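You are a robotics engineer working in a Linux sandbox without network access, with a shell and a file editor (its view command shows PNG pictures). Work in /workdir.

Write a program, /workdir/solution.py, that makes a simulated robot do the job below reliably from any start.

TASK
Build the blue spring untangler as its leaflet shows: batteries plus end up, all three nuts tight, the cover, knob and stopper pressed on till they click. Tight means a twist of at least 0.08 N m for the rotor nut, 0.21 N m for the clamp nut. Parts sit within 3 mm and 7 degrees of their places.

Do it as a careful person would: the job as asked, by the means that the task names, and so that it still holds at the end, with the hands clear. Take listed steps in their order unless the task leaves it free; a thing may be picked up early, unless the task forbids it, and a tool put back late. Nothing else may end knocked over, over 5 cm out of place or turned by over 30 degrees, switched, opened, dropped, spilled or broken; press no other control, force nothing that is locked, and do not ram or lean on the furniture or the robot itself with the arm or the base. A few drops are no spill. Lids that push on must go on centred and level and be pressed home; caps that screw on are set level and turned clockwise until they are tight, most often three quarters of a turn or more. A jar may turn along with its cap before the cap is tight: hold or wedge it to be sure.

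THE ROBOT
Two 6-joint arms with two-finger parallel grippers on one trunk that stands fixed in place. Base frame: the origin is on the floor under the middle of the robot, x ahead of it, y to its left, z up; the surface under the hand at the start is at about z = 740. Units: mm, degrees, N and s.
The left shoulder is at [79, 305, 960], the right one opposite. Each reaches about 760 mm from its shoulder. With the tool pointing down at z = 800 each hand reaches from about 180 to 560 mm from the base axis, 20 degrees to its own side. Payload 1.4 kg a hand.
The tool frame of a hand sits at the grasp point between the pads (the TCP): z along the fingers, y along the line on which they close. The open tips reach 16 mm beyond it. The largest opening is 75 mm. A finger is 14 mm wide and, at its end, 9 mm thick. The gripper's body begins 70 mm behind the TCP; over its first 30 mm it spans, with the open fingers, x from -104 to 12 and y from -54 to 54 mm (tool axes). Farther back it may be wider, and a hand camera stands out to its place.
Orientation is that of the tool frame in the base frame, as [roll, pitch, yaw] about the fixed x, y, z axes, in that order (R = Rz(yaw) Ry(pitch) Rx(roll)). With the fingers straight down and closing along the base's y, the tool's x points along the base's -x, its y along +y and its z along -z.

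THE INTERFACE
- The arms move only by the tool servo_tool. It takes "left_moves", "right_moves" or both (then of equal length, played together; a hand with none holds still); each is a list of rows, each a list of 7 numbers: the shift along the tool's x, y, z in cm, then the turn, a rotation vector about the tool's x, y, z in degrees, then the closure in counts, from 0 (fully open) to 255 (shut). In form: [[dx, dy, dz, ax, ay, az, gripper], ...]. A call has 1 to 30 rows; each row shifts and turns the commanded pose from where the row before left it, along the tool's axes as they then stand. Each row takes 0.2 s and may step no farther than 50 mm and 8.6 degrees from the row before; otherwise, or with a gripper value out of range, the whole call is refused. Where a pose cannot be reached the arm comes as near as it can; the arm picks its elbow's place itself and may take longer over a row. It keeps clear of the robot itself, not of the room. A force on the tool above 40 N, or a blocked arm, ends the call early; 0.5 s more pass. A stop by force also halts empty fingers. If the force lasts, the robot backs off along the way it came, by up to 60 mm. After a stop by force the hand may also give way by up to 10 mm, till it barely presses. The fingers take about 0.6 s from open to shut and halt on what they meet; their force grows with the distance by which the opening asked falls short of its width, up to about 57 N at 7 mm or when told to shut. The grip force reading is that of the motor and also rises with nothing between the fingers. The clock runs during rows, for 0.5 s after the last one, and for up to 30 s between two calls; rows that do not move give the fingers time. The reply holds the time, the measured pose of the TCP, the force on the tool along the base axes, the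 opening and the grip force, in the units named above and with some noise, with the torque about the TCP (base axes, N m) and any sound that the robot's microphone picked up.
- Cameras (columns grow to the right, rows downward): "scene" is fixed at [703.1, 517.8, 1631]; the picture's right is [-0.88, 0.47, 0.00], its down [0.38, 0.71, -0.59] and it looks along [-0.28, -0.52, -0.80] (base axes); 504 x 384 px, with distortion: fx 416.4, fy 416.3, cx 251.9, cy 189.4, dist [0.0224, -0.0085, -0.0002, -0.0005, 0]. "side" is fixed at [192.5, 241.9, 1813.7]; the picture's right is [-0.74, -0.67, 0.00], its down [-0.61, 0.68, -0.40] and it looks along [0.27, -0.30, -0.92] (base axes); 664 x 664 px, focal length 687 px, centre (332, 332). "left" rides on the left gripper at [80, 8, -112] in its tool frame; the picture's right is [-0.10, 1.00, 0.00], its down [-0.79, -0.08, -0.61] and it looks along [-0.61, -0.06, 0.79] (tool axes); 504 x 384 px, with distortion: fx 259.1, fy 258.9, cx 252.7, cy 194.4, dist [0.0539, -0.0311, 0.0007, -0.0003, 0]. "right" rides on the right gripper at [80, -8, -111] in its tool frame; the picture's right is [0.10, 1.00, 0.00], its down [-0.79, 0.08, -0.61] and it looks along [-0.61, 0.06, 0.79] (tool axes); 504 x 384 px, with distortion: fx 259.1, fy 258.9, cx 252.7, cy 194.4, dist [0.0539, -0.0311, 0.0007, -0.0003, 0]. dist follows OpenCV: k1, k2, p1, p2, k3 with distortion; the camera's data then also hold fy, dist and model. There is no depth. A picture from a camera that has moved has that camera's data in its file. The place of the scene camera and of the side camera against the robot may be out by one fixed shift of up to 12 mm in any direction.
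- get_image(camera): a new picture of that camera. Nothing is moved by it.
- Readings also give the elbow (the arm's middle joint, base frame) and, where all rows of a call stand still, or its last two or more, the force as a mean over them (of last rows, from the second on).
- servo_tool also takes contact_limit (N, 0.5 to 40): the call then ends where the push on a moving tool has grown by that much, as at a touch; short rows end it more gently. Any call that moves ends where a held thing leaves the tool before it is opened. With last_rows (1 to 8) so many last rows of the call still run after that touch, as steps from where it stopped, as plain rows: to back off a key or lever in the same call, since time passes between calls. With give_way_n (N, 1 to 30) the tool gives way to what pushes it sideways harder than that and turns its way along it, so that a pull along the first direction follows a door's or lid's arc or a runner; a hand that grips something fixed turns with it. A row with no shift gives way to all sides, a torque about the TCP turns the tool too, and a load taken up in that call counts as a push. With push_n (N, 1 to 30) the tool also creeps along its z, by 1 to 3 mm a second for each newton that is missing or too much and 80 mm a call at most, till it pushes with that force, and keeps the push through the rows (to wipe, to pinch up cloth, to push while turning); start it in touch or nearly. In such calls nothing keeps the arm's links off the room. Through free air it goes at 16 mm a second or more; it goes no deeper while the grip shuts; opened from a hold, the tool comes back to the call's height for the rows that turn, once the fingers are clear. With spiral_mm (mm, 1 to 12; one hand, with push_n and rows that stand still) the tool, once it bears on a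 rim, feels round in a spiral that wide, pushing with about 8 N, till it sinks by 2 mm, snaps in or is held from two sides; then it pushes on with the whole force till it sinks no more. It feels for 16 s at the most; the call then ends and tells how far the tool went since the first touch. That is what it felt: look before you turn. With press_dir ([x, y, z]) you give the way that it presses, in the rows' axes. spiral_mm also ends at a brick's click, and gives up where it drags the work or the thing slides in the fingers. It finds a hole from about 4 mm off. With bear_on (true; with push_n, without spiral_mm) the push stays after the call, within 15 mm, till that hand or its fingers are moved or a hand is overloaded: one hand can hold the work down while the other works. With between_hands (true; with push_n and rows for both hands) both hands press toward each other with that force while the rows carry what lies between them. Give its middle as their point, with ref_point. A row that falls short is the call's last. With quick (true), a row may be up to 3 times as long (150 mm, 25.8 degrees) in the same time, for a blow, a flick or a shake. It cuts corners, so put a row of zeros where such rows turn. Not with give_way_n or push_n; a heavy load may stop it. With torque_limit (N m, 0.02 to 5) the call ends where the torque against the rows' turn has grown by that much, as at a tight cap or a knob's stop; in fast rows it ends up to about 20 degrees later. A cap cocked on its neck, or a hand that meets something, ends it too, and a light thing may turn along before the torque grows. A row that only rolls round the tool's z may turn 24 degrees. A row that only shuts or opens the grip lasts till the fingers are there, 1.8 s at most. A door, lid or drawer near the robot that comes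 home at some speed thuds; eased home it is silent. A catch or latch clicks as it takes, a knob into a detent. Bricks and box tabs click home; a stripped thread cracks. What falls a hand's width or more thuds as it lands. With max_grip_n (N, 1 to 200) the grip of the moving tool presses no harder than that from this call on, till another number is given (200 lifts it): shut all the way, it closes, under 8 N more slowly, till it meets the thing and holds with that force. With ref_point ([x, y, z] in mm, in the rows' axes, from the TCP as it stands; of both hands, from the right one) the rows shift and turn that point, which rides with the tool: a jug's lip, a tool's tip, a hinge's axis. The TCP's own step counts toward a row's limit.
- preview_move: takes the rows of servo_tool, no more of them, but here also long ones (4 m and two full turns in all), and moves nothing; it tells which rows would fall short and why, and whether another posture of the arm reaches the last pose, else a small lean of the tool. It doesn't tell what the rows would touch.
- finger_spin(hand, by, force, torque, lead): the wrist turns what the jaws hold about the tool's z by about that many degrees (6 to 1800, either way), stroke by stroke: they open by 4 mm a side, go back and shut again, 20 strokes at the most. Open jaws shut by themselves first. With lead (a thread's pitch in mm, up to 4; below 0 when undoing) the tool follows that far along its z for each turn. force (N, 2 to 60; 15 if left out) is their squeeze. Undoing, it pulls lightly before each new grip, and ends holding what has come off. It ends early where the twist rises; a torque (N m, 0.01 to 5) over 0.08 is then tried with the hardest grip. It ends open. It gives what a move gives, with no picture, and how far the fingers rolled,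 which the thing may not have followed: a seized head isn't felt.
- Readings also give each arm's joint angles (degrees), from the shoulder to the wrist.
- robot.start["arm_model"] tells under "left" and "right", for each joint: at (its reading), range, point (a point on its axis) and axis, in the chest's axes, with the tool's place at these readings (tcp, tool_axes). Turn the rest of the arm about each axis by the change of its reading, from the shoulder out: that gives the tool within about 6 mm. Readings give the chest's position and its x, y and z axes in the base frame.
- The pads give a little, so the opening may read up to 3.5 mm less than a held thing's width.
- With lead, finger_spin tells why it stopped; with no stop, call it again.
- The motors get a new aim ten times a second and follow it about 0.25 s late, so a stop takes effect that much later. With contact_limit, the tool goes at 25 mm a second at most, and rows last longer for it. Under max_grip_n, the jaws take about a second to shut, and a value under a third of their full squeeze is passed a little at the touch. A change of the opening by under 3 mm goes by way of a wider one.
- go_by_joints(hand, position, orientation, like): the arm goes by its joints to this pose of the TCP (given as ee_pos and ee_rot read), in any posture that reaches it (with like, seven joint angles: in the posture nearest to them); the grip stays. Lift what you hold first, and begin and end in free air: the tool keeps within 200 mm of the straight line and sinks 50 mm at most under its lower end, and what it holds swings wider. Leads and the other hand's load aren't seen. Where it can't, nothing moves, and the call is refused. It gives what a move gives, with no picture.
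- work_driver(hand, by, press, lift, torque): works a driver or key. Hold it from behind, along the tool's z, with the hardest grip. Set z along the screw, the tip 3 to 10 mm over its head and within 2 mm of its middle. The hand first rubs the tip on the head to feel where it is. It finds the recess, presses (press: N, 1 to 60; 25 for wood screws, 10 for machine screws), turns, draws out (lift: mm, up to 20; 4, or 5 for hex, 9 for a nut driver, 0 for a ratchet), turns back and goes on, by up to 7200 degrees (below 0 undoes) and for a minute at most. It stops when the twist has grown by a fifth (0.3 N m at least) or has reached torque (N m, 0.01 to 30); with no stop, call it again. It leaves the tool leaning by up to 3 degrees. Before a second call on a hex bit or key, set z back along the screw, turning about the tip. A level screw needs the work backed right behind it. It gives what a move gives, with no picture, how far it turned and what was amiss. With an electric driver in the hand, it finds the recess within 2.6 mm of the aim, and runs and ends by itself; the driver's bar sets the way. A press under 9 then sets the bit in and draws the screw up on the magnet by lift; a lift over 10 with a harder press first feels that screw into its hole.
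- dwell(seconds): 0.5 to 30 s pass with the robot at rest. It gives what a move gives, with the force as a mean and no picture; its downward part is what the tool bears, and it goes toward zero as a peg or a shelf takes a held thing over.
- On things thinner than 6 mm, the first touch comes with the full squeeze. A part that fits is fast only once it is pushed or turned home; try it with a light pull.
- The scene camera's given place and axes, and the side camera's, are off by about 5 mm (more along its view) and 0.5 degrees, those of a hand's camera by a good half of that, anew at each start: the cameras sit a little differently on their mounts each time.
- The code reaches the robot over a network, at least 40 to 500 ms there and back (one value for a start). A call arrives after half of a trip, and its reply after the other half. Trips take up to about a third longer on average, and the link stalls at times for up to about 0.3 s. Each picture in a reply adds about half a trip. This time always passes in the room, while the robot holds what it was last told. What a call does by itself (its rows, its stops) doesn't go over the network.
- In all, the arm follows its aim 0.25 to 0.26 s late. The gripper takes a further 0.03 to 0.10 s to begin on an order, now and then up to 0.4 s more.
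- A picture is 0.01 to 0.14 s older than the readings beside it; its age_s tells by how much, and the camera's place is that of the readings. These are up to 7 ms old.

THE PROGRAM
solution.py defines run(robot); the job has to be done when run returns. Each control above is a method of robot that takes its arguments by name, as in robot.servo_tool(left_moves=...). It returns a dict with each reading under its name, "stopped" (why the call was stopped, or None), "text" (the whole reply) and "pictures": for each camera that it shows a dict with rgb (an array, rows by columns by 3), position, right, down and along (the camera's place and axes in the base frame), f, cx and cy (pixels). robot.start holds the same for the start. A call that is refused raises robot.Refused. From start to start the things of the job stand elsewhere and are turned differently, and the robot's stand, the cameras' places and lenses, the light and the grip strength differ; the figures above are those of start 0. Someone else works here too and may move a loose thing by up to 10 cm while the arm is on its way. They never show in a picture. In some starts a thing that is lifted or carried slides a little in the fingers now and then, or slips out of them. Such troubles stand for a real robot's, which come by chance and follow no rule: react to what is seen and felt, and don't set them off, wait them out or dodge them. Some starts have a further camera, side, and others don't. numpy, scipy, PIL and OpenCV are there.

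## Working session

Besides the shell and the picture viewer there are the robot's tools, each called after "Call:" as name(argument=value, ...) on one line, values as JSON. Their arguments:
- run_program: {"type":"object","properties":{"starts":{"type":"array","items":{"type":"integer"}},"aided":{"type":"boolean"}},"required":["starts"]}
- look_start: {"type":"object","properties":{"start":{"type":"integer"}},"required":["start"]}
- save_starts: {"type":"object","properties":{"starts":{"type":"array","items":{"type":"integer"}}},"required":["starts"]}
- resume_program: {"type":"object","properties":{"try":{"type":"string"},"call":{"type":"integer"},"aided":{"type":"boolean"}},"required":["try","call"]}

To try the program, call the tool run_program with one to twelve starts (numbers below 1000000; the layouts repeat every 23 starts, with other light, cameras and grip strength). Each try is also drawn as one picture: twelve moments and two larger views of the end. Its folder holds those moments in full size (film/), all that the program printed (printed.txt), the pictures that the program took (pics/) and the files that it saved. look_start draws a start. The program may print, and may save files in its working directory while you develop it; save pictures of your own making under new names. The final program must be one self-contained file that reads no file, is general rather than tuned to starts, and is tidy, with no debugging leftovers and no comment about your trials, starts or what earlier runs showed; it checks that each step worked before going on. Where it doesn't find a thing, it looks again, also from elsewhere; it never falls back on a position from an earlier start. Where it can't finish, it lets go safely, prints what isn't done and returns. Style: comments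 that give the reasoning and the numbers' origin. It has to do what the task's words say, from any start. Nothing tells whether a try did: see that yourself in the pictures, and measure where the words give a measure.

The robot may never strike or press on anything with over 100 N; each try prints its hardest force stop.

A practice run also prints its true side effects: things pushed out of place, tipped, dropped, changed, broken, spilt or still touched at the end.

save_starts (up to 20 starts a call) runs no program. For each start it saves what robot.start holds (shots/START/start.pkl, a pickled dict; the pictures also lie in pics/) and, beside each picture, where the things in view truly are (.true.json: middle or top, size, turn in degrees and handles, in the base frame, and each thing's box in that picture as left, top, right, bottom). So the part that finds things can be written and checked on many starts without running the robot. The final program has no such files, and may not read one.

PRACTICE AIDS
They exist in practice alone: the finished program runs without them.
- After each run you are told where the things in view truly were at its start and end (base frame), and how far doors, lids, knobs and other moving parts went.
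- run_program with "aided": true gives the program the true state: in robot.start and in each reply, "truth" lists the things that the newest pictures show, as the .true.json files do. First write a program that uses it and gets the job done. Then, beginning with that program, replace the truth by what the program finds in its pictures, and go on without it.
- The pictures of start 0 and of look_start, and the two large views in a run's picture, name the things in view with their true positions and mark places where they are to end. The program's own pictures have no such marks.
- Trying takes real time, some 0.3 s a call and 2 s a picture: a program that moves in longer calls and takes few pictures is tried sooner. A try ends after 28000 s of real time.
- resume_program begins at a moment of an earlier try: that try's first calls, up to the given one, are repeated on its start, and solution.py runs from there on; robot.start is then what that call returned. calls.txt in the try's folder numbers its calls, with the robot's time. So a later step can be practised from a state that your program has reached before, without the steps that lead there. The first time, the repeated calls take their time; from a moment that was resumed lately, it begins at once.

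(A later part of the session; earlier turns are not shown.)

Call:
run_program(starts=[162,164,166,167,173,174,175,177,181,182,183], aided=true)

```text
start 162: the program ran to its end; ended at 3239 s after 1224 calls; force stops 0; side effects: none; picture: runs/022_start162/film.png
truly, at the start (base frame, mm): battery cell middle [487.0, 227.0, 765.0], turned 127.0 degrees; beater peg middle [663.0, -68.0, 756.0], turned 144.0 degrees; battery cell middle [407.0, 226.0, 765.0], turned -92.0 degrees; beater peg middle [443.0, 20.0, 756.0], turned 110.0 degrees; spacer ring middle [405.0, -132.0, 745.0], turned -99.0 degrees; beater rotor middle [604.0, 262.0, 748.0], turned -137.0 degrees; untangler drum middle [617.0, -226.0, 770.0], turned 175.0 degrees; outlet chute middle [446.0, -453.0, 754.0], turned 86.0 degrees; spring cup middle [525.0, 160.0, 759.0], turned -172.0 degrees; drum plate middle [566.0, -423.0, 744.0], turned 103.0 degrees; feed hopper middle [350.0, -221.0, 761.0], turned 7.0 degrees; battery cover middle [619.0, 125.0, 754.0], turned -99.0 degrees; speed knob middle [647.0, 199.0, 749.0], turned -171.0 degrees; rotor nut middle [448.0, -226.0, 758.0], turned 57.0 degrees; clamp nut middle [362.0, 56.0, 748.0], turned 14.0 degrees; clamp nut middle [379.0, -70.0, 748.0], turned 157.0 degrees
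truly, at the end (base frame, mm): battery cell middle [575.0, 12.0, 775.0], turned 88.0 degrees; beater peg middle [558.0, -107.0, 831.0], turned 80.0 degrees; battery cell middle [542.0, 10.0, 775.0], turned -144.0 degrees; beater peg middle [557.0, -75.0, 831.0], turned 153.0 degrees; spacer ring middle [557.0, -90.0, 801.0], turned -148.0 degrees; beater rotor middle [558.0, -91.0, 814.0], turned -88.0 degrees; untangler drum middle [556.0, -91.0, 826.0], turned -88.0 degrees; outlet chute middle [507.0, -92.0, 810.0], turned -89.0 degrees; spring cup middle [467.0, -94.0, 769.0], turned -88.0 degrees; drum plate middle [558.0, -90.0, 860.0], turned -88.0 degrees; feed hopper middle [558.0, -90.0, 878.0], turned -50.0 degrees; battery cover middle [559.0, 12.0, 790.0], turned -88.0 degrees; speed knob middle [473.0, 1.0, 777.0], turned 167.0 degrees; clamp nut middle [559.0, -136.0, 873.0], turned -68.0 degrees; clamp nut middle [556.0, -46.0, 873.0], turned 124.0 degrees; hopper stopper middle [558.0, -90.0, 906.0], turned 89.0 degrees
Setback: no way to make room behind the base
Setback: no way to make room behind the base
Setback: no way to make room behind the base
The untangler is built.
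cpu 663 1224 324 MB 292

start 164: the program ran to its end; ended at 3711 s after 1225 calls; force stops 0; side effects: none; picture: runs/022_start164/film.png
truly, at the start (base frame, mm): battery cell middle [565.0, 294.0, 765.0], turned 125.0 degrees; beater peg middle [368.0, 89.0, 756.0], turned -174.0 degrees; battery cell middle [727.0, 306.0, 765.0], turned 84.0 degrees; beater peg middle [337.0, -291.0, 756.0], turned 64.0 degrees; spacer ring middle [516.0, 213.0, 745.0], turned -5.0 degrees; beater rotor middle [524.0, 360.0, 748.0], turned 55.0 degrees; untangler drum middle [593.0, -128.0, 770.0], turned -175.0 degrees; outlet chute middle [291.0, -201.0, 754.0], turned 135.0 degrees; spring cup middle [460.0, 181.0, 759.0], turned 94.0 degrees; drum plate middle [558.0, -242.0, 744.0], turned -97.0 degrees; feed hopper middle [535.0, -342.0, 761.0], turned 91.0 degrees; battery cover middle [606.0, 201.0, 754.0], turned -38.0 degrees; speed knob middle [677.0, 328.0, 749.0], turned -163.0 degrees; rotor nut middle [346.0, -63.0, 749.0], turned -29.0 degrees; clamp nut middle [626.0, -9.0, 748.0], turned 67.0 degrees; clamp nut middle [313.0, 182.0, 748.0], turned -68.0 degrees
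truly, at the end (base frame, mm): battery cell middle [526.0, 105.0, 775.0], turned 40.0 degrees; beater peg middle [515.0, -15.0, 831.0], turned 174.0 degrees; battery cell middle [492.0, 102.0, 775.0], turned 93.0 degrees; spacer ring middle [514.0, 2.0, 801.0], turned 93.0 degrees; beater rotor middle [513.0, 1.0, 814.0], turned 95.0 degrees; untangler drum middle [512.0, 0.0, 826.0], turned -84.0 degrees; outlet chute middle [464.0, -4.0, 810.0], turned -85.0 degrees; spring cup middle [425.0, -8.0, 769.0], turned 95.0 degrees; drum plate middle [513.0, 2.0, 860.0], turned -85.0 degrees; feed hopper middle [513.0, 2.0, 878.0], turned 131.0 degrees; battery cover middle [509.0, 103.0, 790.0], turned -85.0 degrees; speed knob middle [424.0, 87.0, 777.0], turned 154.0 degrees; rotor nut middle [514.0, 1.0, 824.0], turned 31.0 degrees; clamp nut middle [518.0, -44.0, 873.0], turned 39.0 degrees; clamp nut middle [509.0, 46.0, 873.0], turned -25.0 degrees; hopper stopper middle [513.0, 2.0, 906.0], turned 90.0 degrees
Setback: the left arm was stopped: stopped in row 5 (left hand): the arm was blocked; the commanded pose is now the measured one
Setback: the left arm was stopped: stopped in row 14 (left hand): the held thing left the tool; the commanded pose is now the measured one
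the speed knob has slipped from the fingers
Setback: the left arm was stopped: it would meet the robot
The untangler is built.
cpu 699 1224 344 MB 326

start 166: the program ran to its end; ended at 3447 s after 1215 calls; force stops 0; side effects: none; picture: runs/022_start166/film.png
truly, at the start (base frame, mm): battery cell middle [452.0, 262.0, 765.0], turned -110.0 degrees; beater peg middle [683.0, -276.0, 744.0], turned 147.0 degrees; battery cell middle [630.0, 332.0, 765.0], turned -33.0 degrees; beater peg middle [551.0, -245.0, 756.0], turned -118.0 degrees; spacer ring middle [707.0, 393.0, 745.0], turned 136.0 degrees; beater rotor middle [375.0, 277.0, 748.0], turned -179.0 degrees; untangler drum middle [511.0, -302.0, 770.0], turned -164.0 degrees; outlet chute middle [601.0, -143.0, 754.0], turned -119.0 degrees; spring cup middle [515.0, 313.0, 759.0], turned 118.0 degrees; drum plate middle [668.0, -235.0, 744.0], turned 146.0 degrees; feed hopper middle [515.0, -235.0, 757.0], turned -2.0 degrees; battery cover middle [624.0, 256.0, 754.0], turned -165.0 degrees; speed knob middle [403.0, 188.0, 749.0], turned -48.0 degrees; rotor nut middle [405.0, 105.0, 749.0], turned 147.0 degrees; clamp nut middle [347.0, 79.0, 748.0], turned 155.0 degrees; clamp nut middle [390.0, 14.0, 748.0], turned 20.0 degrees
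truly, at the end (base frame, mm): battery cell middle [607.0, 157.0, 775.0], turned -154.0 degrees; beater peg middle [585.0, 39.0, 831.0], turned -135.0 degrees; battery cell middle [574.0, 157.0, 775.0], turned -61.0 degrees; beater peg middle [585.0, 71.0, 831.0], turned 15.0 degrees; spacer ring middle [585.0, 55.0, 801.0], turned 132.0 degrees; beater rotor middle [585.0, 55.0, 814.0], turned -90.0 degrees; untangler drum middle [583.0, 55.0, 826.0], turned -90.0 degrees; outlet chute middle [534.0, 55.0, 810.0], turned -90.0 degrees; spring cup middle [495.0, 55.0, 769.0], turned 90.0 degrees; drum plate middle [585.0, 55.0, 860.0], turned -90.0 degrees; feed hopper middle [585.0, 55.0, 878.0], turned 89.0 degrees; battery cover middle [590.0, 157.0, 790.0], turned -91.0 degrees; speed knob middle [504.0, 149.0, 777.0], turned 1.0 degrees; rotor nut middle [585.0, 55.0, 824.0], turned 174.0 degrees; clamp nut middle [585.0, 10.0, 873.0], turned 79.0 degrees; clamp nut middle [585.0, 100.0, 873.0], turned 26.0 degrees
The untangler is built.
cpu 618 1215 328 MB 292

start 167: the program ran to its end; ended at 2124 s after 668 calls; force stops 0; side effects: tangle peg1 on the floor; picture: runs/022_start167/film.png
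truly, at the start (base frame, mm): battery cell middle [516.0, 422.0, 765.0], turned -54.0 degrees; beater peg middle [447.0, -36.0, 756.0], turned 15.0 degrees; battery cell middle [503.0, 243.0, 765.0], turned -78.0 degrees; beater peg middle [390.0, 100.0, 756.0], turned -45.0 degrees; spacer ring middle [328.0, 301.0, 745.0], turned 125.0 degrees; beater rotor middle [713.0, 370.0, 748.0], turned 178.0 degrees; untangler drum middle [448.0, -247.0, 770.0], turned 69.0 degrees; outlet chute middle [302.0, -246.0, 754.0], turned -151.0 degrees; spring cup middle [424.0, 329.0, 759.0], turned 3.0 degrees; drum plate middle [691.0, -281.0, 744.0], turned -98.0 degrees; feed hopper middle [548.0, -89.0, 761.0], turned -98.0 degrees; battery cover middle [345.0, 178.0, 754.0], turned -122.0 degrees; speed knob middle [304.0, -28.0, 749.0], turned -147.0 degrees; rotor nut middle [676.0, -177.0, 749.0], turned 169.0 degrees; clamp nut middle [556.0, 260.0, 748.0], turned 75.0 degrees; clamp nut middle [359.0, 3.0, 748.0], turned -88.0 degrees
truly, at the end (base frame, mm): beater peg middle [534.0, 71.0, 831.0], turned 64.0 degrees; battery cell middle [557.0, 156.0, 775.0], turned -156.0 degrees; beater peg middle [175.0, -193.0, 5.0], turned -10.0 degrees; spacer ring middle [535.0, 56.0, 801.0], turned 44.0 degrees; beater rotor middle [535.0, 55.0, 814.0], turned 94.0 degrees; untangler drum middle [448.0, -247.0, 770.0], turned 69.0 degrees; outlet chute middle [302.0, -246.0, 754.0], turned -151.0 degrees; spring cup middle [424.0, 329.0, 759.0], turned 3.0 degrees; drum plate middle [691.0, -281.0, 744.0], turned -98.0 degrees; feed hopper middle [548.0, -89.0, 761.0], turned -98.0 degrees; battery cover middle [540.0, 157.0, 790.0], turned -91.0 degrees; speed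 knob middle [454.0, 149.0, 777.0], turned -53.0 degrees; rotor nut middle [535.0, 55.0, 824.0], turned 137.0 degrees; clamp nut middle [556.0, 260.0, 748.0], turned 75.0 degrees; clamp nut middle [359.0, 3.0, 748.0], turned -88.0 degrees; hopper stopper middle [316.0, 381.0, 753.0], turned 32.0 degrees
Setback: the left arm was stopped: stopped in row 19 (left hand): the held thing left the tool; the commanded pose is now the measured one
the peg has slipped from the fingers
Giving up: not to be found: peg
Not done: peg, cup, drum, chute, plate, clamp nut, clamp nut, hopper, stopper
cpu 548 668 188 MB 330

start 173: the program ran to its end; ended at 3537 s after 1329 calls; force stops 0; side effects: none; picture: runs/022_start173/film.png
truly, at the start (base frame, mm): battery cell middle [541.0, 451.0, 765.0], turned 165.0 degrees; beater peg middle [296.0, 316.0, 756.0], turned -131.0 degrees; battery cell middle [598.0, 505.0, 765.0], turned -40.0 degrees; beater peg middle [347.0, 332.0, 756.0], turned 5.0 degrees; spacer ring middle [590.0, 571.0, 745.0], turned 76.0 degrees; beater rotor middle [536.0, 668.0, 748.0], turned 138.0 degrees; untangler drum middle [484.0, -59.0, 770.0], turned 40.0 degrees; outlet chute middle [378.0, -63.0, 754.0], turned 46.0 degrees; spring cup middle [616.0, 376.0, 759.0], turned -90.0 degrees; drum plate middle [579.0, 122.0, 744.0], turned 2.0 degrees; feed hopper middle [294.0, 130.0, 761.0], turned 24.0 degrees; battery cover middle [699.0, 615.0, 754.0], turned 128.0 degrees; speed knob middle [456.0, 456.0, 749.0], turned 1.0 degrees; rotor nut middle [511.0, 40.0, 749.0], turned 97.0 degrees; clamp nut middle [363.0, 273.0, 748.0], turned 128.0 degrees; clamp nut middle [356.0, 219.0, 748.0], turned -19.0 degrees
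truly, at the end (base frame, mm): battery cell middle [556.0, 357.0, 775.0], turned -153.0 degrees; beater peg middle [534.0, 239.0, 831.0], turned 35.0 degrees; battery cell middle [523.0, 357.0, 775.0], turned -80.0 degrees; beater peg middle [534.0, 271.0, 831.0], turned -105.0 degrees; spacer ring middle [534.0, 255.0, 801.0], turned 15.0 degrees; beater rotor middle [534.0, 255.0, 814.0], turned 90.0 degrees; untangler drum middle [533.0, 255.0, 826.0], turned -91.0 degrees; outlet chute middle [484.0, 255.0, 810.0], turned -90.0 degrees; spring cup middle [444.0, 254.0, 769.0], turned -90.0 degrees; drum plate middle [535.0, 255.0, 860.0], turned 90.0 degrees; feed hopper middle [535.0, 254.0, 878.0], turned 110.0 degrees; battery cover middle [540.0, 357.0, 790.0], turned 89.0 degrees; speed knob middle [454.0, 349.0, 777.0], turned 23.0 degrees; rotor nut middle [535.0, 255.0, 824.0], turned 34.0 degrees; clamp nut middle [535.0, 300.0, 873.0], turned 11.0 degrees; clamp nut middle [534.0, 210.0, 873.0], turned 4.0 degrees
Setback: the speed knob is not where it was
Setback: the speed knob is not where it was
Setback: the speed knob is not where it was
Setback: no grip on the speed knob
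Setback: the speed knob is not where it was
Setback: the speed knob is not where it was
The untangler is built.
cpu 734 1329 402 MB 466

start 174: the program ran to its end; ended at 2876 s after 1090 calls; force stops 1, the hardest at 40 N; side effects: none; picture: runs/022_start174/film.png
truly, at the start (base frame, mm): battery cell middle [569.0, 392.0, 765.0], turned -174.0 degrees; beater peg middle [522.0, -62.0, 765.0], turned 111.0 degrees; battery cell middle [545.0, 251.0, 765.0], turned -17.0 degrees; beater peg middle [596.0, -154.0, 756.0], turned 59.0 degrees; spacer ring middle [653.0, 371.0, 745.0], turned -65.0 degrees; beater rotor middle [385.0, 346.0, 748.0], turned -109.0 degrees; untangler drum middle [526.0, -169.0, 770.0], turned -72.0 degrees; outlet chute middle [306.0, 200.0, 754.0], turned 34.0 degrees; spring cup middle [604.0, 294.0, 759.0], turned -170.0 degrees; drum plate middle [551.0, -67.0, 744.0], turned 4.0 degrees; feed hopper middle [439.0, -260.0, 761.0], turned -64.0 degrees; battery cover middle [425.0, 260.0, 754.0], turned -21.0 degrees; speed knob middle [489.0, 415.0, 749.0], turned 33.0 degrees; rotor nut middle [419.0, -53.0, 758.0], turned 130.0 degrees; clamp nut middle [344.0, 412.0, 748.0], turned -180.0 degrees; clamp nut middle [340.0, 6.0, 748.0], turned 23.0 degrees
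truly, at the end (base frame, mm): battery cell middle [523.0, 157.0, 775.0], turned 158.0 degrees; beater peg middle [534.0, 71.0, 831.0], turned 166.0 degrees; beater peg middle [535.0, 39.0, 831.0], turned 128.0 degrees; spacer ring middle [534.0, 55.0, 801.0], turned -120.0 degrees; beater rotor middle [534.0, 55.0, 814.0], turned 90.0 degrees; untangler drum middle [532.0, 55.0, 826.0], turned -91.0 degrees; outlet chute middle [484.0, 55.0, 810.0], turned -90.0 degrees; spring cup middle [445.0, 55.0, 769.0], turned 89.0 degrees; drum plate middle [534.0, 54.0, 860.0], turned -90.0 degrees; feed hopper middle [535.0, 54.0, 878.0], turned 15.0 degrees; battery cover middle [540.0, 157.0, 790.0], turned -91.0 degrees; speed knob middle [454.0, 149.0, 777.0], turned 87.0 degrees; rotor nut middle [535.0, 55.0, 824.0], turned 171.0 degrees; clamp nut middle [534.0, 10.0, 873.0], turned 161.0 degrees; clamp nut middle [535.0, 100.0, 873.0], turned 4.0 degrees; hopper stopper middle [535.0, 54.0, 906.0], turned 61.0 degrees
Setback: the left arm was stopped: stopped in row 5 (left hand): the force on the tool passed its limit at 40 N (the readings are from after the stop); the commanded pose is now the measured one
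The untangler is built.
cpu 491 1090 307 MB 274

start 175: the program ran to its end; ended at 3195 s after 1148 calls; force stops 0; side effects: none; picture: runs/022_start175/film.png
truly, at the start (base frame, mm): battery cell middle [553.0, 495.0, 765.0], turned 95.0 degrees; beater peg middle [398.0, 232.0, 756.0], turned 32.0 degrees; battery cell middle [470.0, 553.0, 765.0], turned 37.0 degrees; beater peg middle [359.0, 194.0, 756.0], turned -29.0 degrees; spacer ring middle [624.0, 304.0, 745.0], turned 154.0 degrees; beater rotor middle [632.0, 619.0, 748.0], turned 172.0 degrees; untangler drum middle [595.0, 114.0, 770.0], turned -64.0 degrees; outlet chute middle [629.0, -16.0, 753.0], turned -30.0 degrees; spring cup middle [340.0, 449.0, 759.0], turned 22.0 degrees; drum plate middle [681.0, -37.0, 744.0], turned 24.0 degrees; feed hopper middle [296.0, 133.0, 761.0], turned -18.0 degrees; battery cover middle [441.0, 445.0, 754.0], turned -111.0 degrees; speed knob middle [317.0, 350.0, 749.0], turned -45.0 degrees; rotor nut middle [322.0, 269.0, 749.0], turned 128.0 degrees; clamp nut middle [549.0, 589.0, 748.0], turned 127.0 degrees; clamp nut middle [475.0, -65.0, 748.0], turned 166.0 degrees
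truly, at the end (base frame, mm): battery cell middle [556.0, 357.0, 775.0], turned 135.0 degrees; beater peg middle [534.0, 271.0, 831.0], turned -29.0 degrees; battery cell middle [523.0, 357.0, 775.0], turned -16.0 degrees; beater peg middle [535.0, 240.0, 831.0], turned 65.0 degrees; spacer ring middle [534.0, 255.0, 801.0], turned 84.0 degrees; beater rotor middle [534.0, 255.0, 814.0], turned 90.0 degrees; untangler drum middle [532.0, 254.0, 826.0], turned -91.0 degrees; outlet chute middle [485.0, 255.0, 810.0], turned -90.0 degrees; spring cup middle [444.0, 255.0, 769.0], turned -90.0 degrees; drum plate middle [535.0, 255.0, 860.0], turned 90.0 degrees; feed hopper middle [534.0, 255.0, 878.0], turned 75.0 degrees; battery cover middle [540.0, 357.0, 790.0], turned -90.0 degrees; speed knob middle [454.0, 349.0, 777.0], turned -120.0 degrees; rotor nut middle [535.0, 255.0, 824.0], turned 174.0 degrees; clamp nut middle [535.0, 210.0, 873.0], turned 0.0 degrees; clamp nut middle [535.0, 300.0, 873.0], turned 121.0 degrees
The untangler is built.
cpu 620 1148 318 MB 326

start 177: the program ran to its end; ended at 3499 s after 1205 calls; force stops 0; side effects: none; picture: runs/022_start177/film.png
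truly, at the start (base frame, mm): battery cell middle [560.0, 314.0, 765.0], turned -107.0 degrees; beater peg middle [479.0, -38.0, 756.0], turned -173.0 degrees; battery cell middle [694.0, 405.0, 765.0], turned 173.0 degrees; beater peg middle [317.0, -261.0, 756.0], turned 140.0 degrees; spacer ring middle [583.0, 399.0, 745.0], turned -179.0 degrees; beater rotor middle [541.0, 254.0, 748.0], turned -69.0 degrees; untangler drum middle [729.0, -173.0, 770.0], turned 168.0 degrees; outlet chute middle [321.0, 11.0, 754.0], turned 172.0 degrees; spring cup middle [308.0, 116.0, 759.0], turned 43.0 degrees; drum plate middle [473.0, -284.0, 744.0], turned 164.0 degrees; feed hopper middle [580.0, -184.0, 761.0], turned -149.0 degrees; battery cover middle [393.0, 257.0, 754.0], turned 161.0 degrees; speed knob middle [376.0, 88.0, 749.0], turned -25.0 degrees; rotor nut middle [446.0, -189.0, 758.0], turned 66.0 degrees; clamp nut middle [315.0, 296.0, 748.0], turned 27.0 degrees; clamp nut middle [522.0, -117.0, 748.0], turned -100.0 degrees
truly, at the end (base frame, mm): battery cell middle [556.0, 157.0, 775.0], turned -161.0 degrees; beater peg middle [534.0, 71.0, 831.0], turned -140.0 degrees; battery cell middle [523.0, 157.0, 775.0], turned 156.0 degrees; beater peg middle [534.0, 39.0, 831.0], turned 118.0 degrees; spacer ring middle [534.0, 55.0, 801.0], turned 162.0 degrees; beater rotor middle [534.0, 55.0, 814.0], turned -91.0 degrees; untangler drum middle [533.0, 54.0, 826.0], turned -91.0 degrees; outlet chute middle [484.0, 55.0, 810.0], turned -90.0 degrees; spring cup middle [444.0, 56.0, 769.0], turned -91.0 degrees; drum plate middle [534.0, 55.0, 860.0], turned -90.0 degrees; feed hopper middle [533.0, 55.0, 878.0], turned -120.0 degrees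; battery cover middle [539.0, 157.0, 790.0], turned 89.0 degrees; speed knob middle [453.0, 149.0, 777.0], turned 31.0 degrees; rotor nut middle [534.0, 55.0, 824.0], turned 103.0 degrees; clamp nut middle [534.0, 10.0, 873.0], turned -156.0 degrees; clamp nut middle [534.0, 100.0, 873.0], turned -145.0 degrees
The untangler is built.
cpu 623 1205 326 MB 327

start 181: the program ran to its end; ended at 2759 s after 950 calls; force stops 0; side effects: none; picture: runs/022_start181/film.png
truly, at the start (base frame, mm): battery cell middle [460.0, 292.0, 765.0], turned 140.0 degrees; beater peg middle [618.0, -128.0, 756.0], turned 177.0 degrees; battery cell middle [306.0, 294.0, 765.0], turned -170.0 degrees; beater peg middle [439.0, -256.0, 756.0], turned -57.0 degrees; spacer ring middle [437.0, 350.0, 745.0], turned -37.0 degrees; beater rotor middle [563.0, 285.0, 748.0], turned -30.0 degrees; untangler drum middle [601.0, -220.0, 770.0], turned 132.0 degrees; outlet chute middle [471.0, -309.0, 754.0], turned -126.0 degrees; spring cup middle [561.0, 365.0, 759.0], turned -94.0 degrees; drum plate middle [564.0, -66.0, 744.0], turned -9.0 degrees; feed hopper middle [498.0, -170.0, 761.0], turned -149.0 degrees; battery cover middle [446.0, 231.0, 754.0], turned 103.0 degrees; speed knob middle [324.0, 174.0, 749.0], turned -174.0 degrees; rotor nut middle [286.0, 95.0, 749.0], turned -49.0 degrees; clamp nut middle [369.0, 250.0, 748.0], turned -13.0 degrees; clamp nut middle [300.0, -7.0, 748.0], turned -86.0 degrees
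truly, at the end (base frame, mm): battery cell middle [556.0, 157.0, 775.0], turned -162.0 degrees; beater peg middle [535.0, 39.0, 831.0], turned 166.0 degrees; battery cell middle [523.0, 157.0, 775.0], turned -112.0 degrees; beater peg middle [535.0, 71.0, 831.0], turned 1.0 degrees; spacer ring middle [535.0, 56.0, 801.0], turned 0.0 degrees; beater rotor middle [535.0, 55.0, 814.0], turned -89.0 degrees; untangler drum middle [533.0, 54.0, 826.0], turned -89.0 degrees; outlet chute middle [485.0, 56.0, 810.0], turned -90.0 degrees; spring cup middle [445.0, 55.0, 769.0], turned -90.0 degrees; drum plate middle [535.0, 55.0, 860.0], turned -91.0 degrees; feed hopper middle [535.0, 55.0, 878.0], turned -127.0 degrees; battery cover middle [540.0, 157.0, 790.0], turned 89.0 degrees; speed knob middle [454.0, 149.0, 777.0], turned -32.0 degrees; rotor nut middle [535.0, 55.0, 824.0], turned 61.0 degrees; clamp nut middle [535.0, 100.0, 873.0], turned 0.0 degrees; clamp nut middle [535.0, 10.0, 873.0], turned -101.0 degrees
The untangler is built.
cpu 447 950 269 MB 292

start 182: the program ran to its end; ended at 3325 s after 1126 calls; force stops 0; side effects: none; picture: runs/022_start182/film.png
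truly, at the start (base frame, mm): battery cell middle [476.0, 326.0, 765.0], turned 52.0 degrees; beater peg middle [563.0, -294.0, 756.0], turned 48.0 degrees; battery cell middle [334.0, 120.0, 765.0], turned -16.0 degrees; beater peg middle [449.0, -336.0, 756.0], turned -154.0 degrees; spacer ring middle [497.0, 160.0, 745.0], turned -124.0 degrees; beater rotor middle [558.0, 230.0, 748.0], turned -67.0 degrees; untangler drum middle [524.0, -352.0, 770.0], turned 180.0 degrees; outlet chute middle [306.0, -216.0, 754.0], turned 131.0 degrees; spring cup middle [642.0, 243.0, 759.0], turned 93.0 degrees; drum plate middle [564.0, -225.0, 744.0], turned 16.0 degrees; feed hopper middle [576.0, -230.0, 770.0], turned -65.0 degrees; battery cover middle [320.0, 324.0, 754.0], turned 122.0 degrees; speed knob middle [561.0, 131.0, 749.0], turned -66.0 degrees; rotor nut middle [338.0, -72.0, 749.0], turned -13.0 degrees; clamp nut middle [311.0, 219.0, 748.0], turned 36.0 degrees; clamp nut middle [326.0, -117.0, 748.0], turned 16.0 degrees
truly, at the end (base frame, mm): battery cell middle [523.0, 57.0, 775.0], turned 22.0 degrees; beater peg middle [534.0, -61.0, 831.0], turned -25.0 degrees; beater peg middle [534.0, -30.0, 831.0], turned -24.0 degrees; spacer ring middle [534.0, -45.0, 801.0], turned -107.0 degrees; beater rotor middle [534.0, -46.0, 814.0], turned -90.0 degrees; untangler drum middle [532.0, -46.0, 826.0], turned -90.0 degrees; outlet chute middle [484.0, -46.0, 810.0], turned -90.0 degrees; spring cup middle [445.0, -45.0, 769.0], turned 90.0 degrees; drum plate middle [534.0, -45.0, 860.0], turned 90.0 degrees; feed hopper middle [534.0, -44.0, 878.0], turned -53.0 degrees; battery cover middle [540.0, 57.0, 790.0], turned 89.0 degrees;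 speed knob middle [454.0, 49.0, 777.0], turned -86.0 degrees; rotor nut middle [534.0, -45.0, 824.0], turned -104.0 degrees; clamp nut middle [534.0, -90.0, 873.0], turned -28.0 degrees; clamp nut middle [535.0, 0.0, 873.0], turned 14.0 degrees; hopper stopper middle [534.0, -44.0, 906.0], turned 175.0 degrees
The untangler is built.
cpu 606 1126 320 MB 362

start 183: the program ran to its end; ended at 3102 s after 1081 calls; force stops 0; side effects: none; picture: runs/022_start183/film.png
truly, at the start (base frame, mm): battery cell middle [468.0, 313.0, 765.0], turned -137.0 degrees; beater peg middle [507.0, -293.0, 756.0], turned -21.0 degrees; battery cell middle [586.0, 133.0, 765.0], turned -77.0 degrees; beater peg middle [324.0, -213.0, 756.0], turned 96.0 degrees; spacer ring middle [330.0, 229.0, 745.0], turned -83.0 degrees; beater rotor middle [684.0, 318.0, 748.0], turned 102.0 degrees; untangler drum middle [548.0, -379.0, 770.0], turned 160.0 degrees; outlet chute middle [371.0, -348.0, 754.0], turned -108.0 degrees; spring cup middle [494.0, 148.0, 759.0], turned 17.0 degrees; drum plate middle [558.0, -197.0, 744.0], turned -6.0 degrees; feed hopper middle [534.0, -191.0, 770.0], turned -153.0 degrees; battery cover middle [393.0, 157.0, 754.0], turned 18.0 degrees; speed knob middle [328.0, 139.0, 749.0], turned 138.0 degrees; rotor nut middle [359.0, -47.0, 749.0], turned -93.0 degrees; clamp nut middle [373.0, -105.0, 748.0], turned -10.0 degrees; clamp nut middle [267.0, -38.0, 748.0], turned 57.0 degrees
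truly, at the end (base frame, mm): battery cell middle [523.0, 57.0, 775.0], turned -131.0 degrees; battery cell middle [556.0, 56.0, 775.0], turned -108.0 degrees; beater peg middle [535.0, -62.0, 831.0], turned 85.0 degrees; spacer ring middle [535.0, -46.0, 801.0], turned -135.0 degrees; beater rotor middle [535.0, -45.0, 814.0], turned 90.0 degrees; untangler drum middle [533.0, -47.0, 826.0], turned -90.0 degrees; outlet chute middle [484.0, -45.0, 810.0], turned -91.0 degrees; spring cup middle [444.0, -46.0, 769.0], turned 91.0 degrees; drum plate middle [534.0, -45.0, 860.0], turned 90.0 degrees; feed hopper middle [534.0, -45.0, 878.0], turned -140.0 degrees; battery cover middle [540.0, 57.0, 790.0], turned 90.0 degrees; speed knob middle [454.0, 49.0, 777.0], turned -132.0 degrees; rotor nut middle [535.0, -45.0, 824.0], turned -134.0 degrees; clamp nut middle [535.0, 0.0, 873.0], turned -7.0 degrees; clamp nut middle [534.0, -90.0, 873.0], turned -34.0 degrees; hopper stopper middle [534.0, -45.0, 906.0], turned -8.0 degrees
Setback: the left arm was stopped: stopped in row 8 (left hand): the held thing left the tool; the commanded pose is now the measured one
the battery has slipped from the fingers
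The untangler is built.
cpu 606 1081 309 MB 326
```

```bash
cd /workdir; grep -n "SETBACK" runs/022*/log.txt | grep -v "no place to look" | cut -c1-150; n=$(grep -n "SETBACK the left arm was stopped" runs/022_start167/log.txt | head -1 | cut -d: -f1); sed -n "$((n-28)),$((n+22))p" runs/022_start167/log.txt | cut -c1-190
```

```text
runs/022_start162/log.txt:134:  86   281s  SETBACK no way to make room behind the base
runs/022_start162/log.txt:140:  90   302s  SETBACK no way to make room behind the base
runs/022_start162/log.txt:146:  93   319s  SETBACK no way to make room behind the base
runs/022_start164/log.txt:158: 115   379s  SETBACK the left arm was stopped: stopped in row 5 (left hand): the arm was blocked; the commanded pose is 
runs/022_start164/log.txt:340: 246   787s   SETBACK the left arm was stopped: stopped in row 14 (left hand): the held thing left the tool; the command
runs/022_start164/log.txt:343: 249   794s   SETBACK the speed knob has slipped from the fingers
runs/022_start164/log.txt:1587:1182  3601s    SETBACK the left arm was stopped: it would meet the robot
runs/022_start167/log.txt:759: 581  1696s    SETBACK the left arm was stopped: stopped in row 19 (left hand): the held thing left the tool; the comman
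runs/022_start167/log.txt:763: 583  1698s   SETBACK the peg has slipped from the fingers
runs/022_start173/log.txt:227: 145   411s    SETBACK the speed knob is not where it was
runs/022_start173/log.txt:294: 198   574s    SETBACK the speed knob is not where it was
runs/022_start173/log.txt:351: 239   696s    SETBACK the speed knob is not where it was
runs/022_start173/log.txt:377: 255   737s   SETBACK no grip on the speed knob
runs/022_start173/log.txt:417: 285   845s    SETBACK the speed knob is not where it was
runs/022_start173/log.txt:453: 314   913s   SETBACK the speed knob is not where it was
runs/022_start173/log.txt:1596:1185  3240s    SETBACK the left arm was stopped: stopped in row 17 (left hand): the held thing left the tool; the comma
runs/022_start174/log.txt:288: 174   474s   SETBACK the left arm was stopped: stopped in row 5 (left hand): the force on the tool passed its limit at 
runs/022_start183/log.txt:155:  89   284s   SETBACK the left arm was stopped: stopped in row 8 (left hand): the held thing left the tool; the commande
runs/022_start183/log.txt:158:  92   290s   SETBACK the battery has slipped from the fingers
 561  1636s   travel left  [-29.4  20.1 121.3  19.6  14.   79.1] miss 6.7
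 562  1636s     l base ok  sh 0.75 pr 0.65 n 919 d 283 dx [-1.5 -0.2 -1.3  0.   0.2  0. ] sd [1.2 1.9 1.1 0.3 0.3 0.3]
 563  1643s    park left 
 564  1648s   travel right  [44.5 40.2 90.  16.3 31.9 38.1] miss 4.0
 565  1648s     r base ok  sh 0.74 pr 0.65 n 603 d 206 dx [-3.3  1.  -1.4 -0.   0.1  0.2] sd [1.5 1.8 1.  0.3 0.3 0.3]
 565  1648s     prove peg 0.87 [-146.2   44.1    1.3] lean 0.4 yaw 3.3 | err [ 0.4 -0.2  1.3] true tilt 0 yaw 45
 565  1648s  plan peg peg peg left cost 4 -68/40>-89/40 open 24/24 tcp [-1.7  4.7 38. ] final True cpu 317
 565  1648s  take peg 
 566  1658s    park right 
 568  1665s      settle calls 2 miss 1.7 sag [ 1.  1. -2.  2.  0. -1.]
 568  1665s   travel left   [-24.7  15.5 131.1  -1.5 -24.9 -33.7] miss 1.7
 569  1665s     l base ok  sh 0.79 pr 0.72 n 956 d 284 dx [-2.6 -1.5  0.  -0.3  0.3  0. ] sd [1.4 1.9 1.1 0.3 0.3 0.4]
 569  1665s     l part ok  sh 1.00 pr 0.96 n 64 d 179 dx [ 0.8  0.8  0.2  0.1 -0.  -0. ] sd [2.5 2.5 0.7 0.5 0.5 0.1] -> [-145.4   44.8    0.1] lean 0.1 yaw 3.3 | err [0.9 0.5 0.2] true tilt
 570  1669s     settle calls 1 miss 1.2 sag [ 1. -1. -1.  1.  1. -0.]
 571  1669s     l base ok  sh 0.80 pr 0.71 n 873 d 274 dx [ 0.3  0.9  0.2 -0.   0.1  0.2] sd [1.  1.7 0.7 0.2 0.2 0.3]
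 571  1669s     l part ok  sh 1.00 pr 0.97 n 66 d 163 dx [-0.2  0.3  0.1  0.   0.  -0. ] sd [0.5 0.9 0.6 0.5 0.4 0.1] -> [-145.5   45.2    0.2] lean 0.1 yaw 3.3 | err [0.7 0.9 0.2] true tilt
 575  1681s     settle calls 4 miss 2.6 sag [ 1.  2. -2. -1. -1. -1.]
 576  1681s     l base ok  sh 0.75 pr 0.66 n 730 d 272 dx [-0.1 -0.1 -0.2 -0.1  0.1  0.1] sd [1.3 2.4 0.7 0.2 0.2 0.3]
 576  1681s     l part ok  sh 1.00 pr 0.97 n 67 d 156 dx [-0.3  0.  -0.2 -0.  -0.   0. ] sd [0.5 0.8 0.5 0.5 0.4 0.1] -> [-145.6   45.2    0.1] lean 0.1 yaw 3.3 | err [0.6 0.9 0.2] true tilt
 577  1684s     settle calls 1 miss 0.4 sag [ 1.  2. -2. -1. -1.  1.]
 578  1686s   grip 0 w 7.3 force 41.2
 579  1689s     settle calls 1 miss 0.6 sag [ 1.  1. -1. -1. -0. -0.]
 580  1689s     l base ok  sh 0.81 pr 0.73 n 931 d 284 dx [-1.  -0.5  0.7 -0.1  0.2 -0.1] sd [1.  1.6 0.8 0.2 0.2 0.3]
 580  1689s     l part ok  sh 0.81 pr 0.78 n 54 d 155 dx [ 0.  -0.3 -0.1 -0.3 -0.1 -0. ] sd [1.  1.9 1.5 1.9 1.2 1. ] -> [-145.7   44.3   45.1] lean 0.2 yaw 3.4 | err [1.4 1.1 0.1] true tilt
 580  1689s  insert peg 
 581  1696s      text: stopped in row 19 (left hand): the held thing left the tool; the commanded pose is now the measured one []
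 581  1696s      key: heard thud
 581  1696s      key: stopped in row 19 (left hand) the held thing left the tool; the commanded pose is now the measured one
 581  1696s    SETBACK the left arm was stopped: stopped in row 19 (left hand): the held thing left the tool; the commanded pose is now the measured one
 581  1696s  recover
 582  1697s     key: heard thud, thud
 582  1697s   park right 
 583  1698s   SETBACK the peg has slipped from the fingers
 584  1703s   park left 
 585  1703s   search  
 586  1709s    travel left  [-32.3  17.8 105.   39.9   0.4   5.9] miss 3.7
 587  1709s      l base ok  sh 0.75 pr 0.66 n 669 d 365 dx [-0.8 -0.5 -0.8  0.1  0.1 -0.1] sd [1.3 1.9 1.1 0.3 0.3 0.3]
 588  1713s    travel left  [-31.   23.   98.8  67.4  -9.7 -95.5] miss 2.0
 589  1713s      l base ok  sh 0.94 pr 0.82 n 269 d 302 dx [-4.3  1.7 -1.2  0.   0.8  0. ] sd [1.7 1.9 1.2 0.3 0.3 0.3]
 590  1726s     park left 
 591  1734s    travel right  [46.7 43.4 68.9 41.5 11.7 92.7] miss 6.5
 592  1734s      r base ok  sh 0.86 pr 0.73 n 744 d 250 dx [-0.9  0.2 -0.  -0.   0.2 -0.1] sd [1.2 1.3 0.9 0.3 0.3 0.3]
 593  1744s    travel right  [ 49.2  28.8 100.6   9.   -5.3  42.5] miss 2.6
 594  1744s      r base ok  sh 0.80 pr 0.69 n 886 d 270 dx [-0.4 -0.2  2.1 -0.2 -0.1 -0.1] sd [1.2 2.  1.  0.3 0.3 0.3]
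 595  1757s     park right 
 596  1762s    travel left  [ -9.2  37.5  78.3  59.8 -28.6 -80.5] miss 2.3
 597  1762s      l base ok  sh 0.80 pr 0.71 n 809 d 329 dx [-1.5 -1.5 -0.1 -0.   0.1 -0.4] sd [1.7 1.4 1.1 0.3 0.3 0.3]
 598  1777s     park left 
 599  1784s    travel right  [39.9 33.8 85.1 34.9 11.7 92.7] miss 9.0
 600  1784s      r base ok  sh 0.85 pr 0.75 n 844 d 281 dx [-0.5  0.4 -0.6  0.2  0.3 -0. ] sd [1.4 1.5 1.  0.3 0.3 0.3]
 600  1784s      prove peg 0.43 [141.5 159.    0.5] lean 84.3 yaw 60.2 | err [151.3 158.1 -88.9] true tilt 0 yaw 154
```

View /workdir/runs/022_start167/film.png

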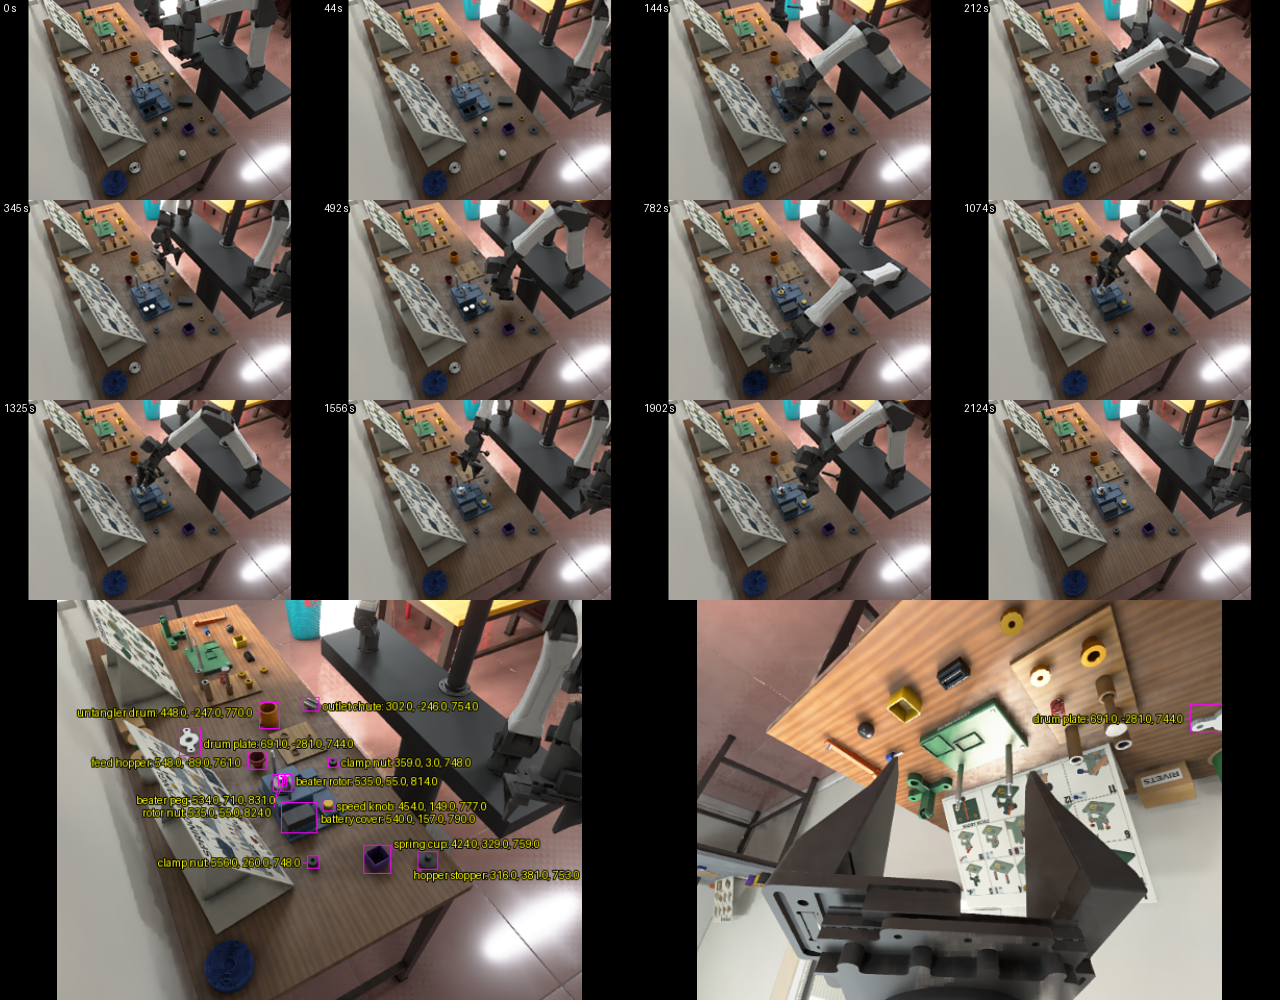

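```bash
cd /workdir; ls; wc -l src/*.py
```

```text
basefits.pkl
basefits2.pkl
basefits3.pkl
build.sh
c1.py
colours.pkl
d1.py
d2.py
d3.py
d4.py
d5.py
dev
e.py
e1.py
e2.py
e3.py
e4.py
e5.py
e6.py
e7.py
e8.py
ed.py
f1.py
f2.py
f3.py
fitbase.py
fitbase2.py
fl.py
g1.py
g2.py
g3.py
g4.py
g5.py
g6.py
guard_rows.pkl
hand0.py
handfit.pkl
layouts.pkl
lg.sh
lib.py
log.txt
m1.py
m1.txt
m2.py
m2.txt
m3.py
m4.py
m5.py
mock.py
nut_travel.py
o1.py
o1.txt
o2.py
o3.py
off.py
p1.out
p1.py
p1a.txt
p1b.txt
p2.py
p3.py
p4.py
p5.py
p6.py
p7.py
partfits.pkl
partfits_old.pkl
parts0.py
pics
pk.py
q1.py
r1.py
r2.py
r3.py
r4.py
r5.py
rp.py
runs
s1.py
s2.py
s3.py
s4.py
s5.py
s6.py
s7.py
s8.py
sh.py
shots
sl.py
sl2.py
solution.py
src
src_017
src_018
src_021
src_022
st1.py
start0
sv.py
t1.py
t10.py
t11.py
t12.py
t13.py
t14.py
t15.py
t16.py
t17.py
t18.py
t19.py
t2.py
t20.py
t3.py
t4.py
t5.py
t6.py
t7.py
t8.pkl
t8.py
t9.py
v
v1.py
v2.py
v3.py
   202 src/1_geometry.py
   260 src/2_shapes.py
   201 src/3_vision.py
   261 src/4_arms.py
   455 src/5_planner.py
   335 src/6_workshop.py
   341 src/7_finding.py
   511 src/8_job.py
  2566 total
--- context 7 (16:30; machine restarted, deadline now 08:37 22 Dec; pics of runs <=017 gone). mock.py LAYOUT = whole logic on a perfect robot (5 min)
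```

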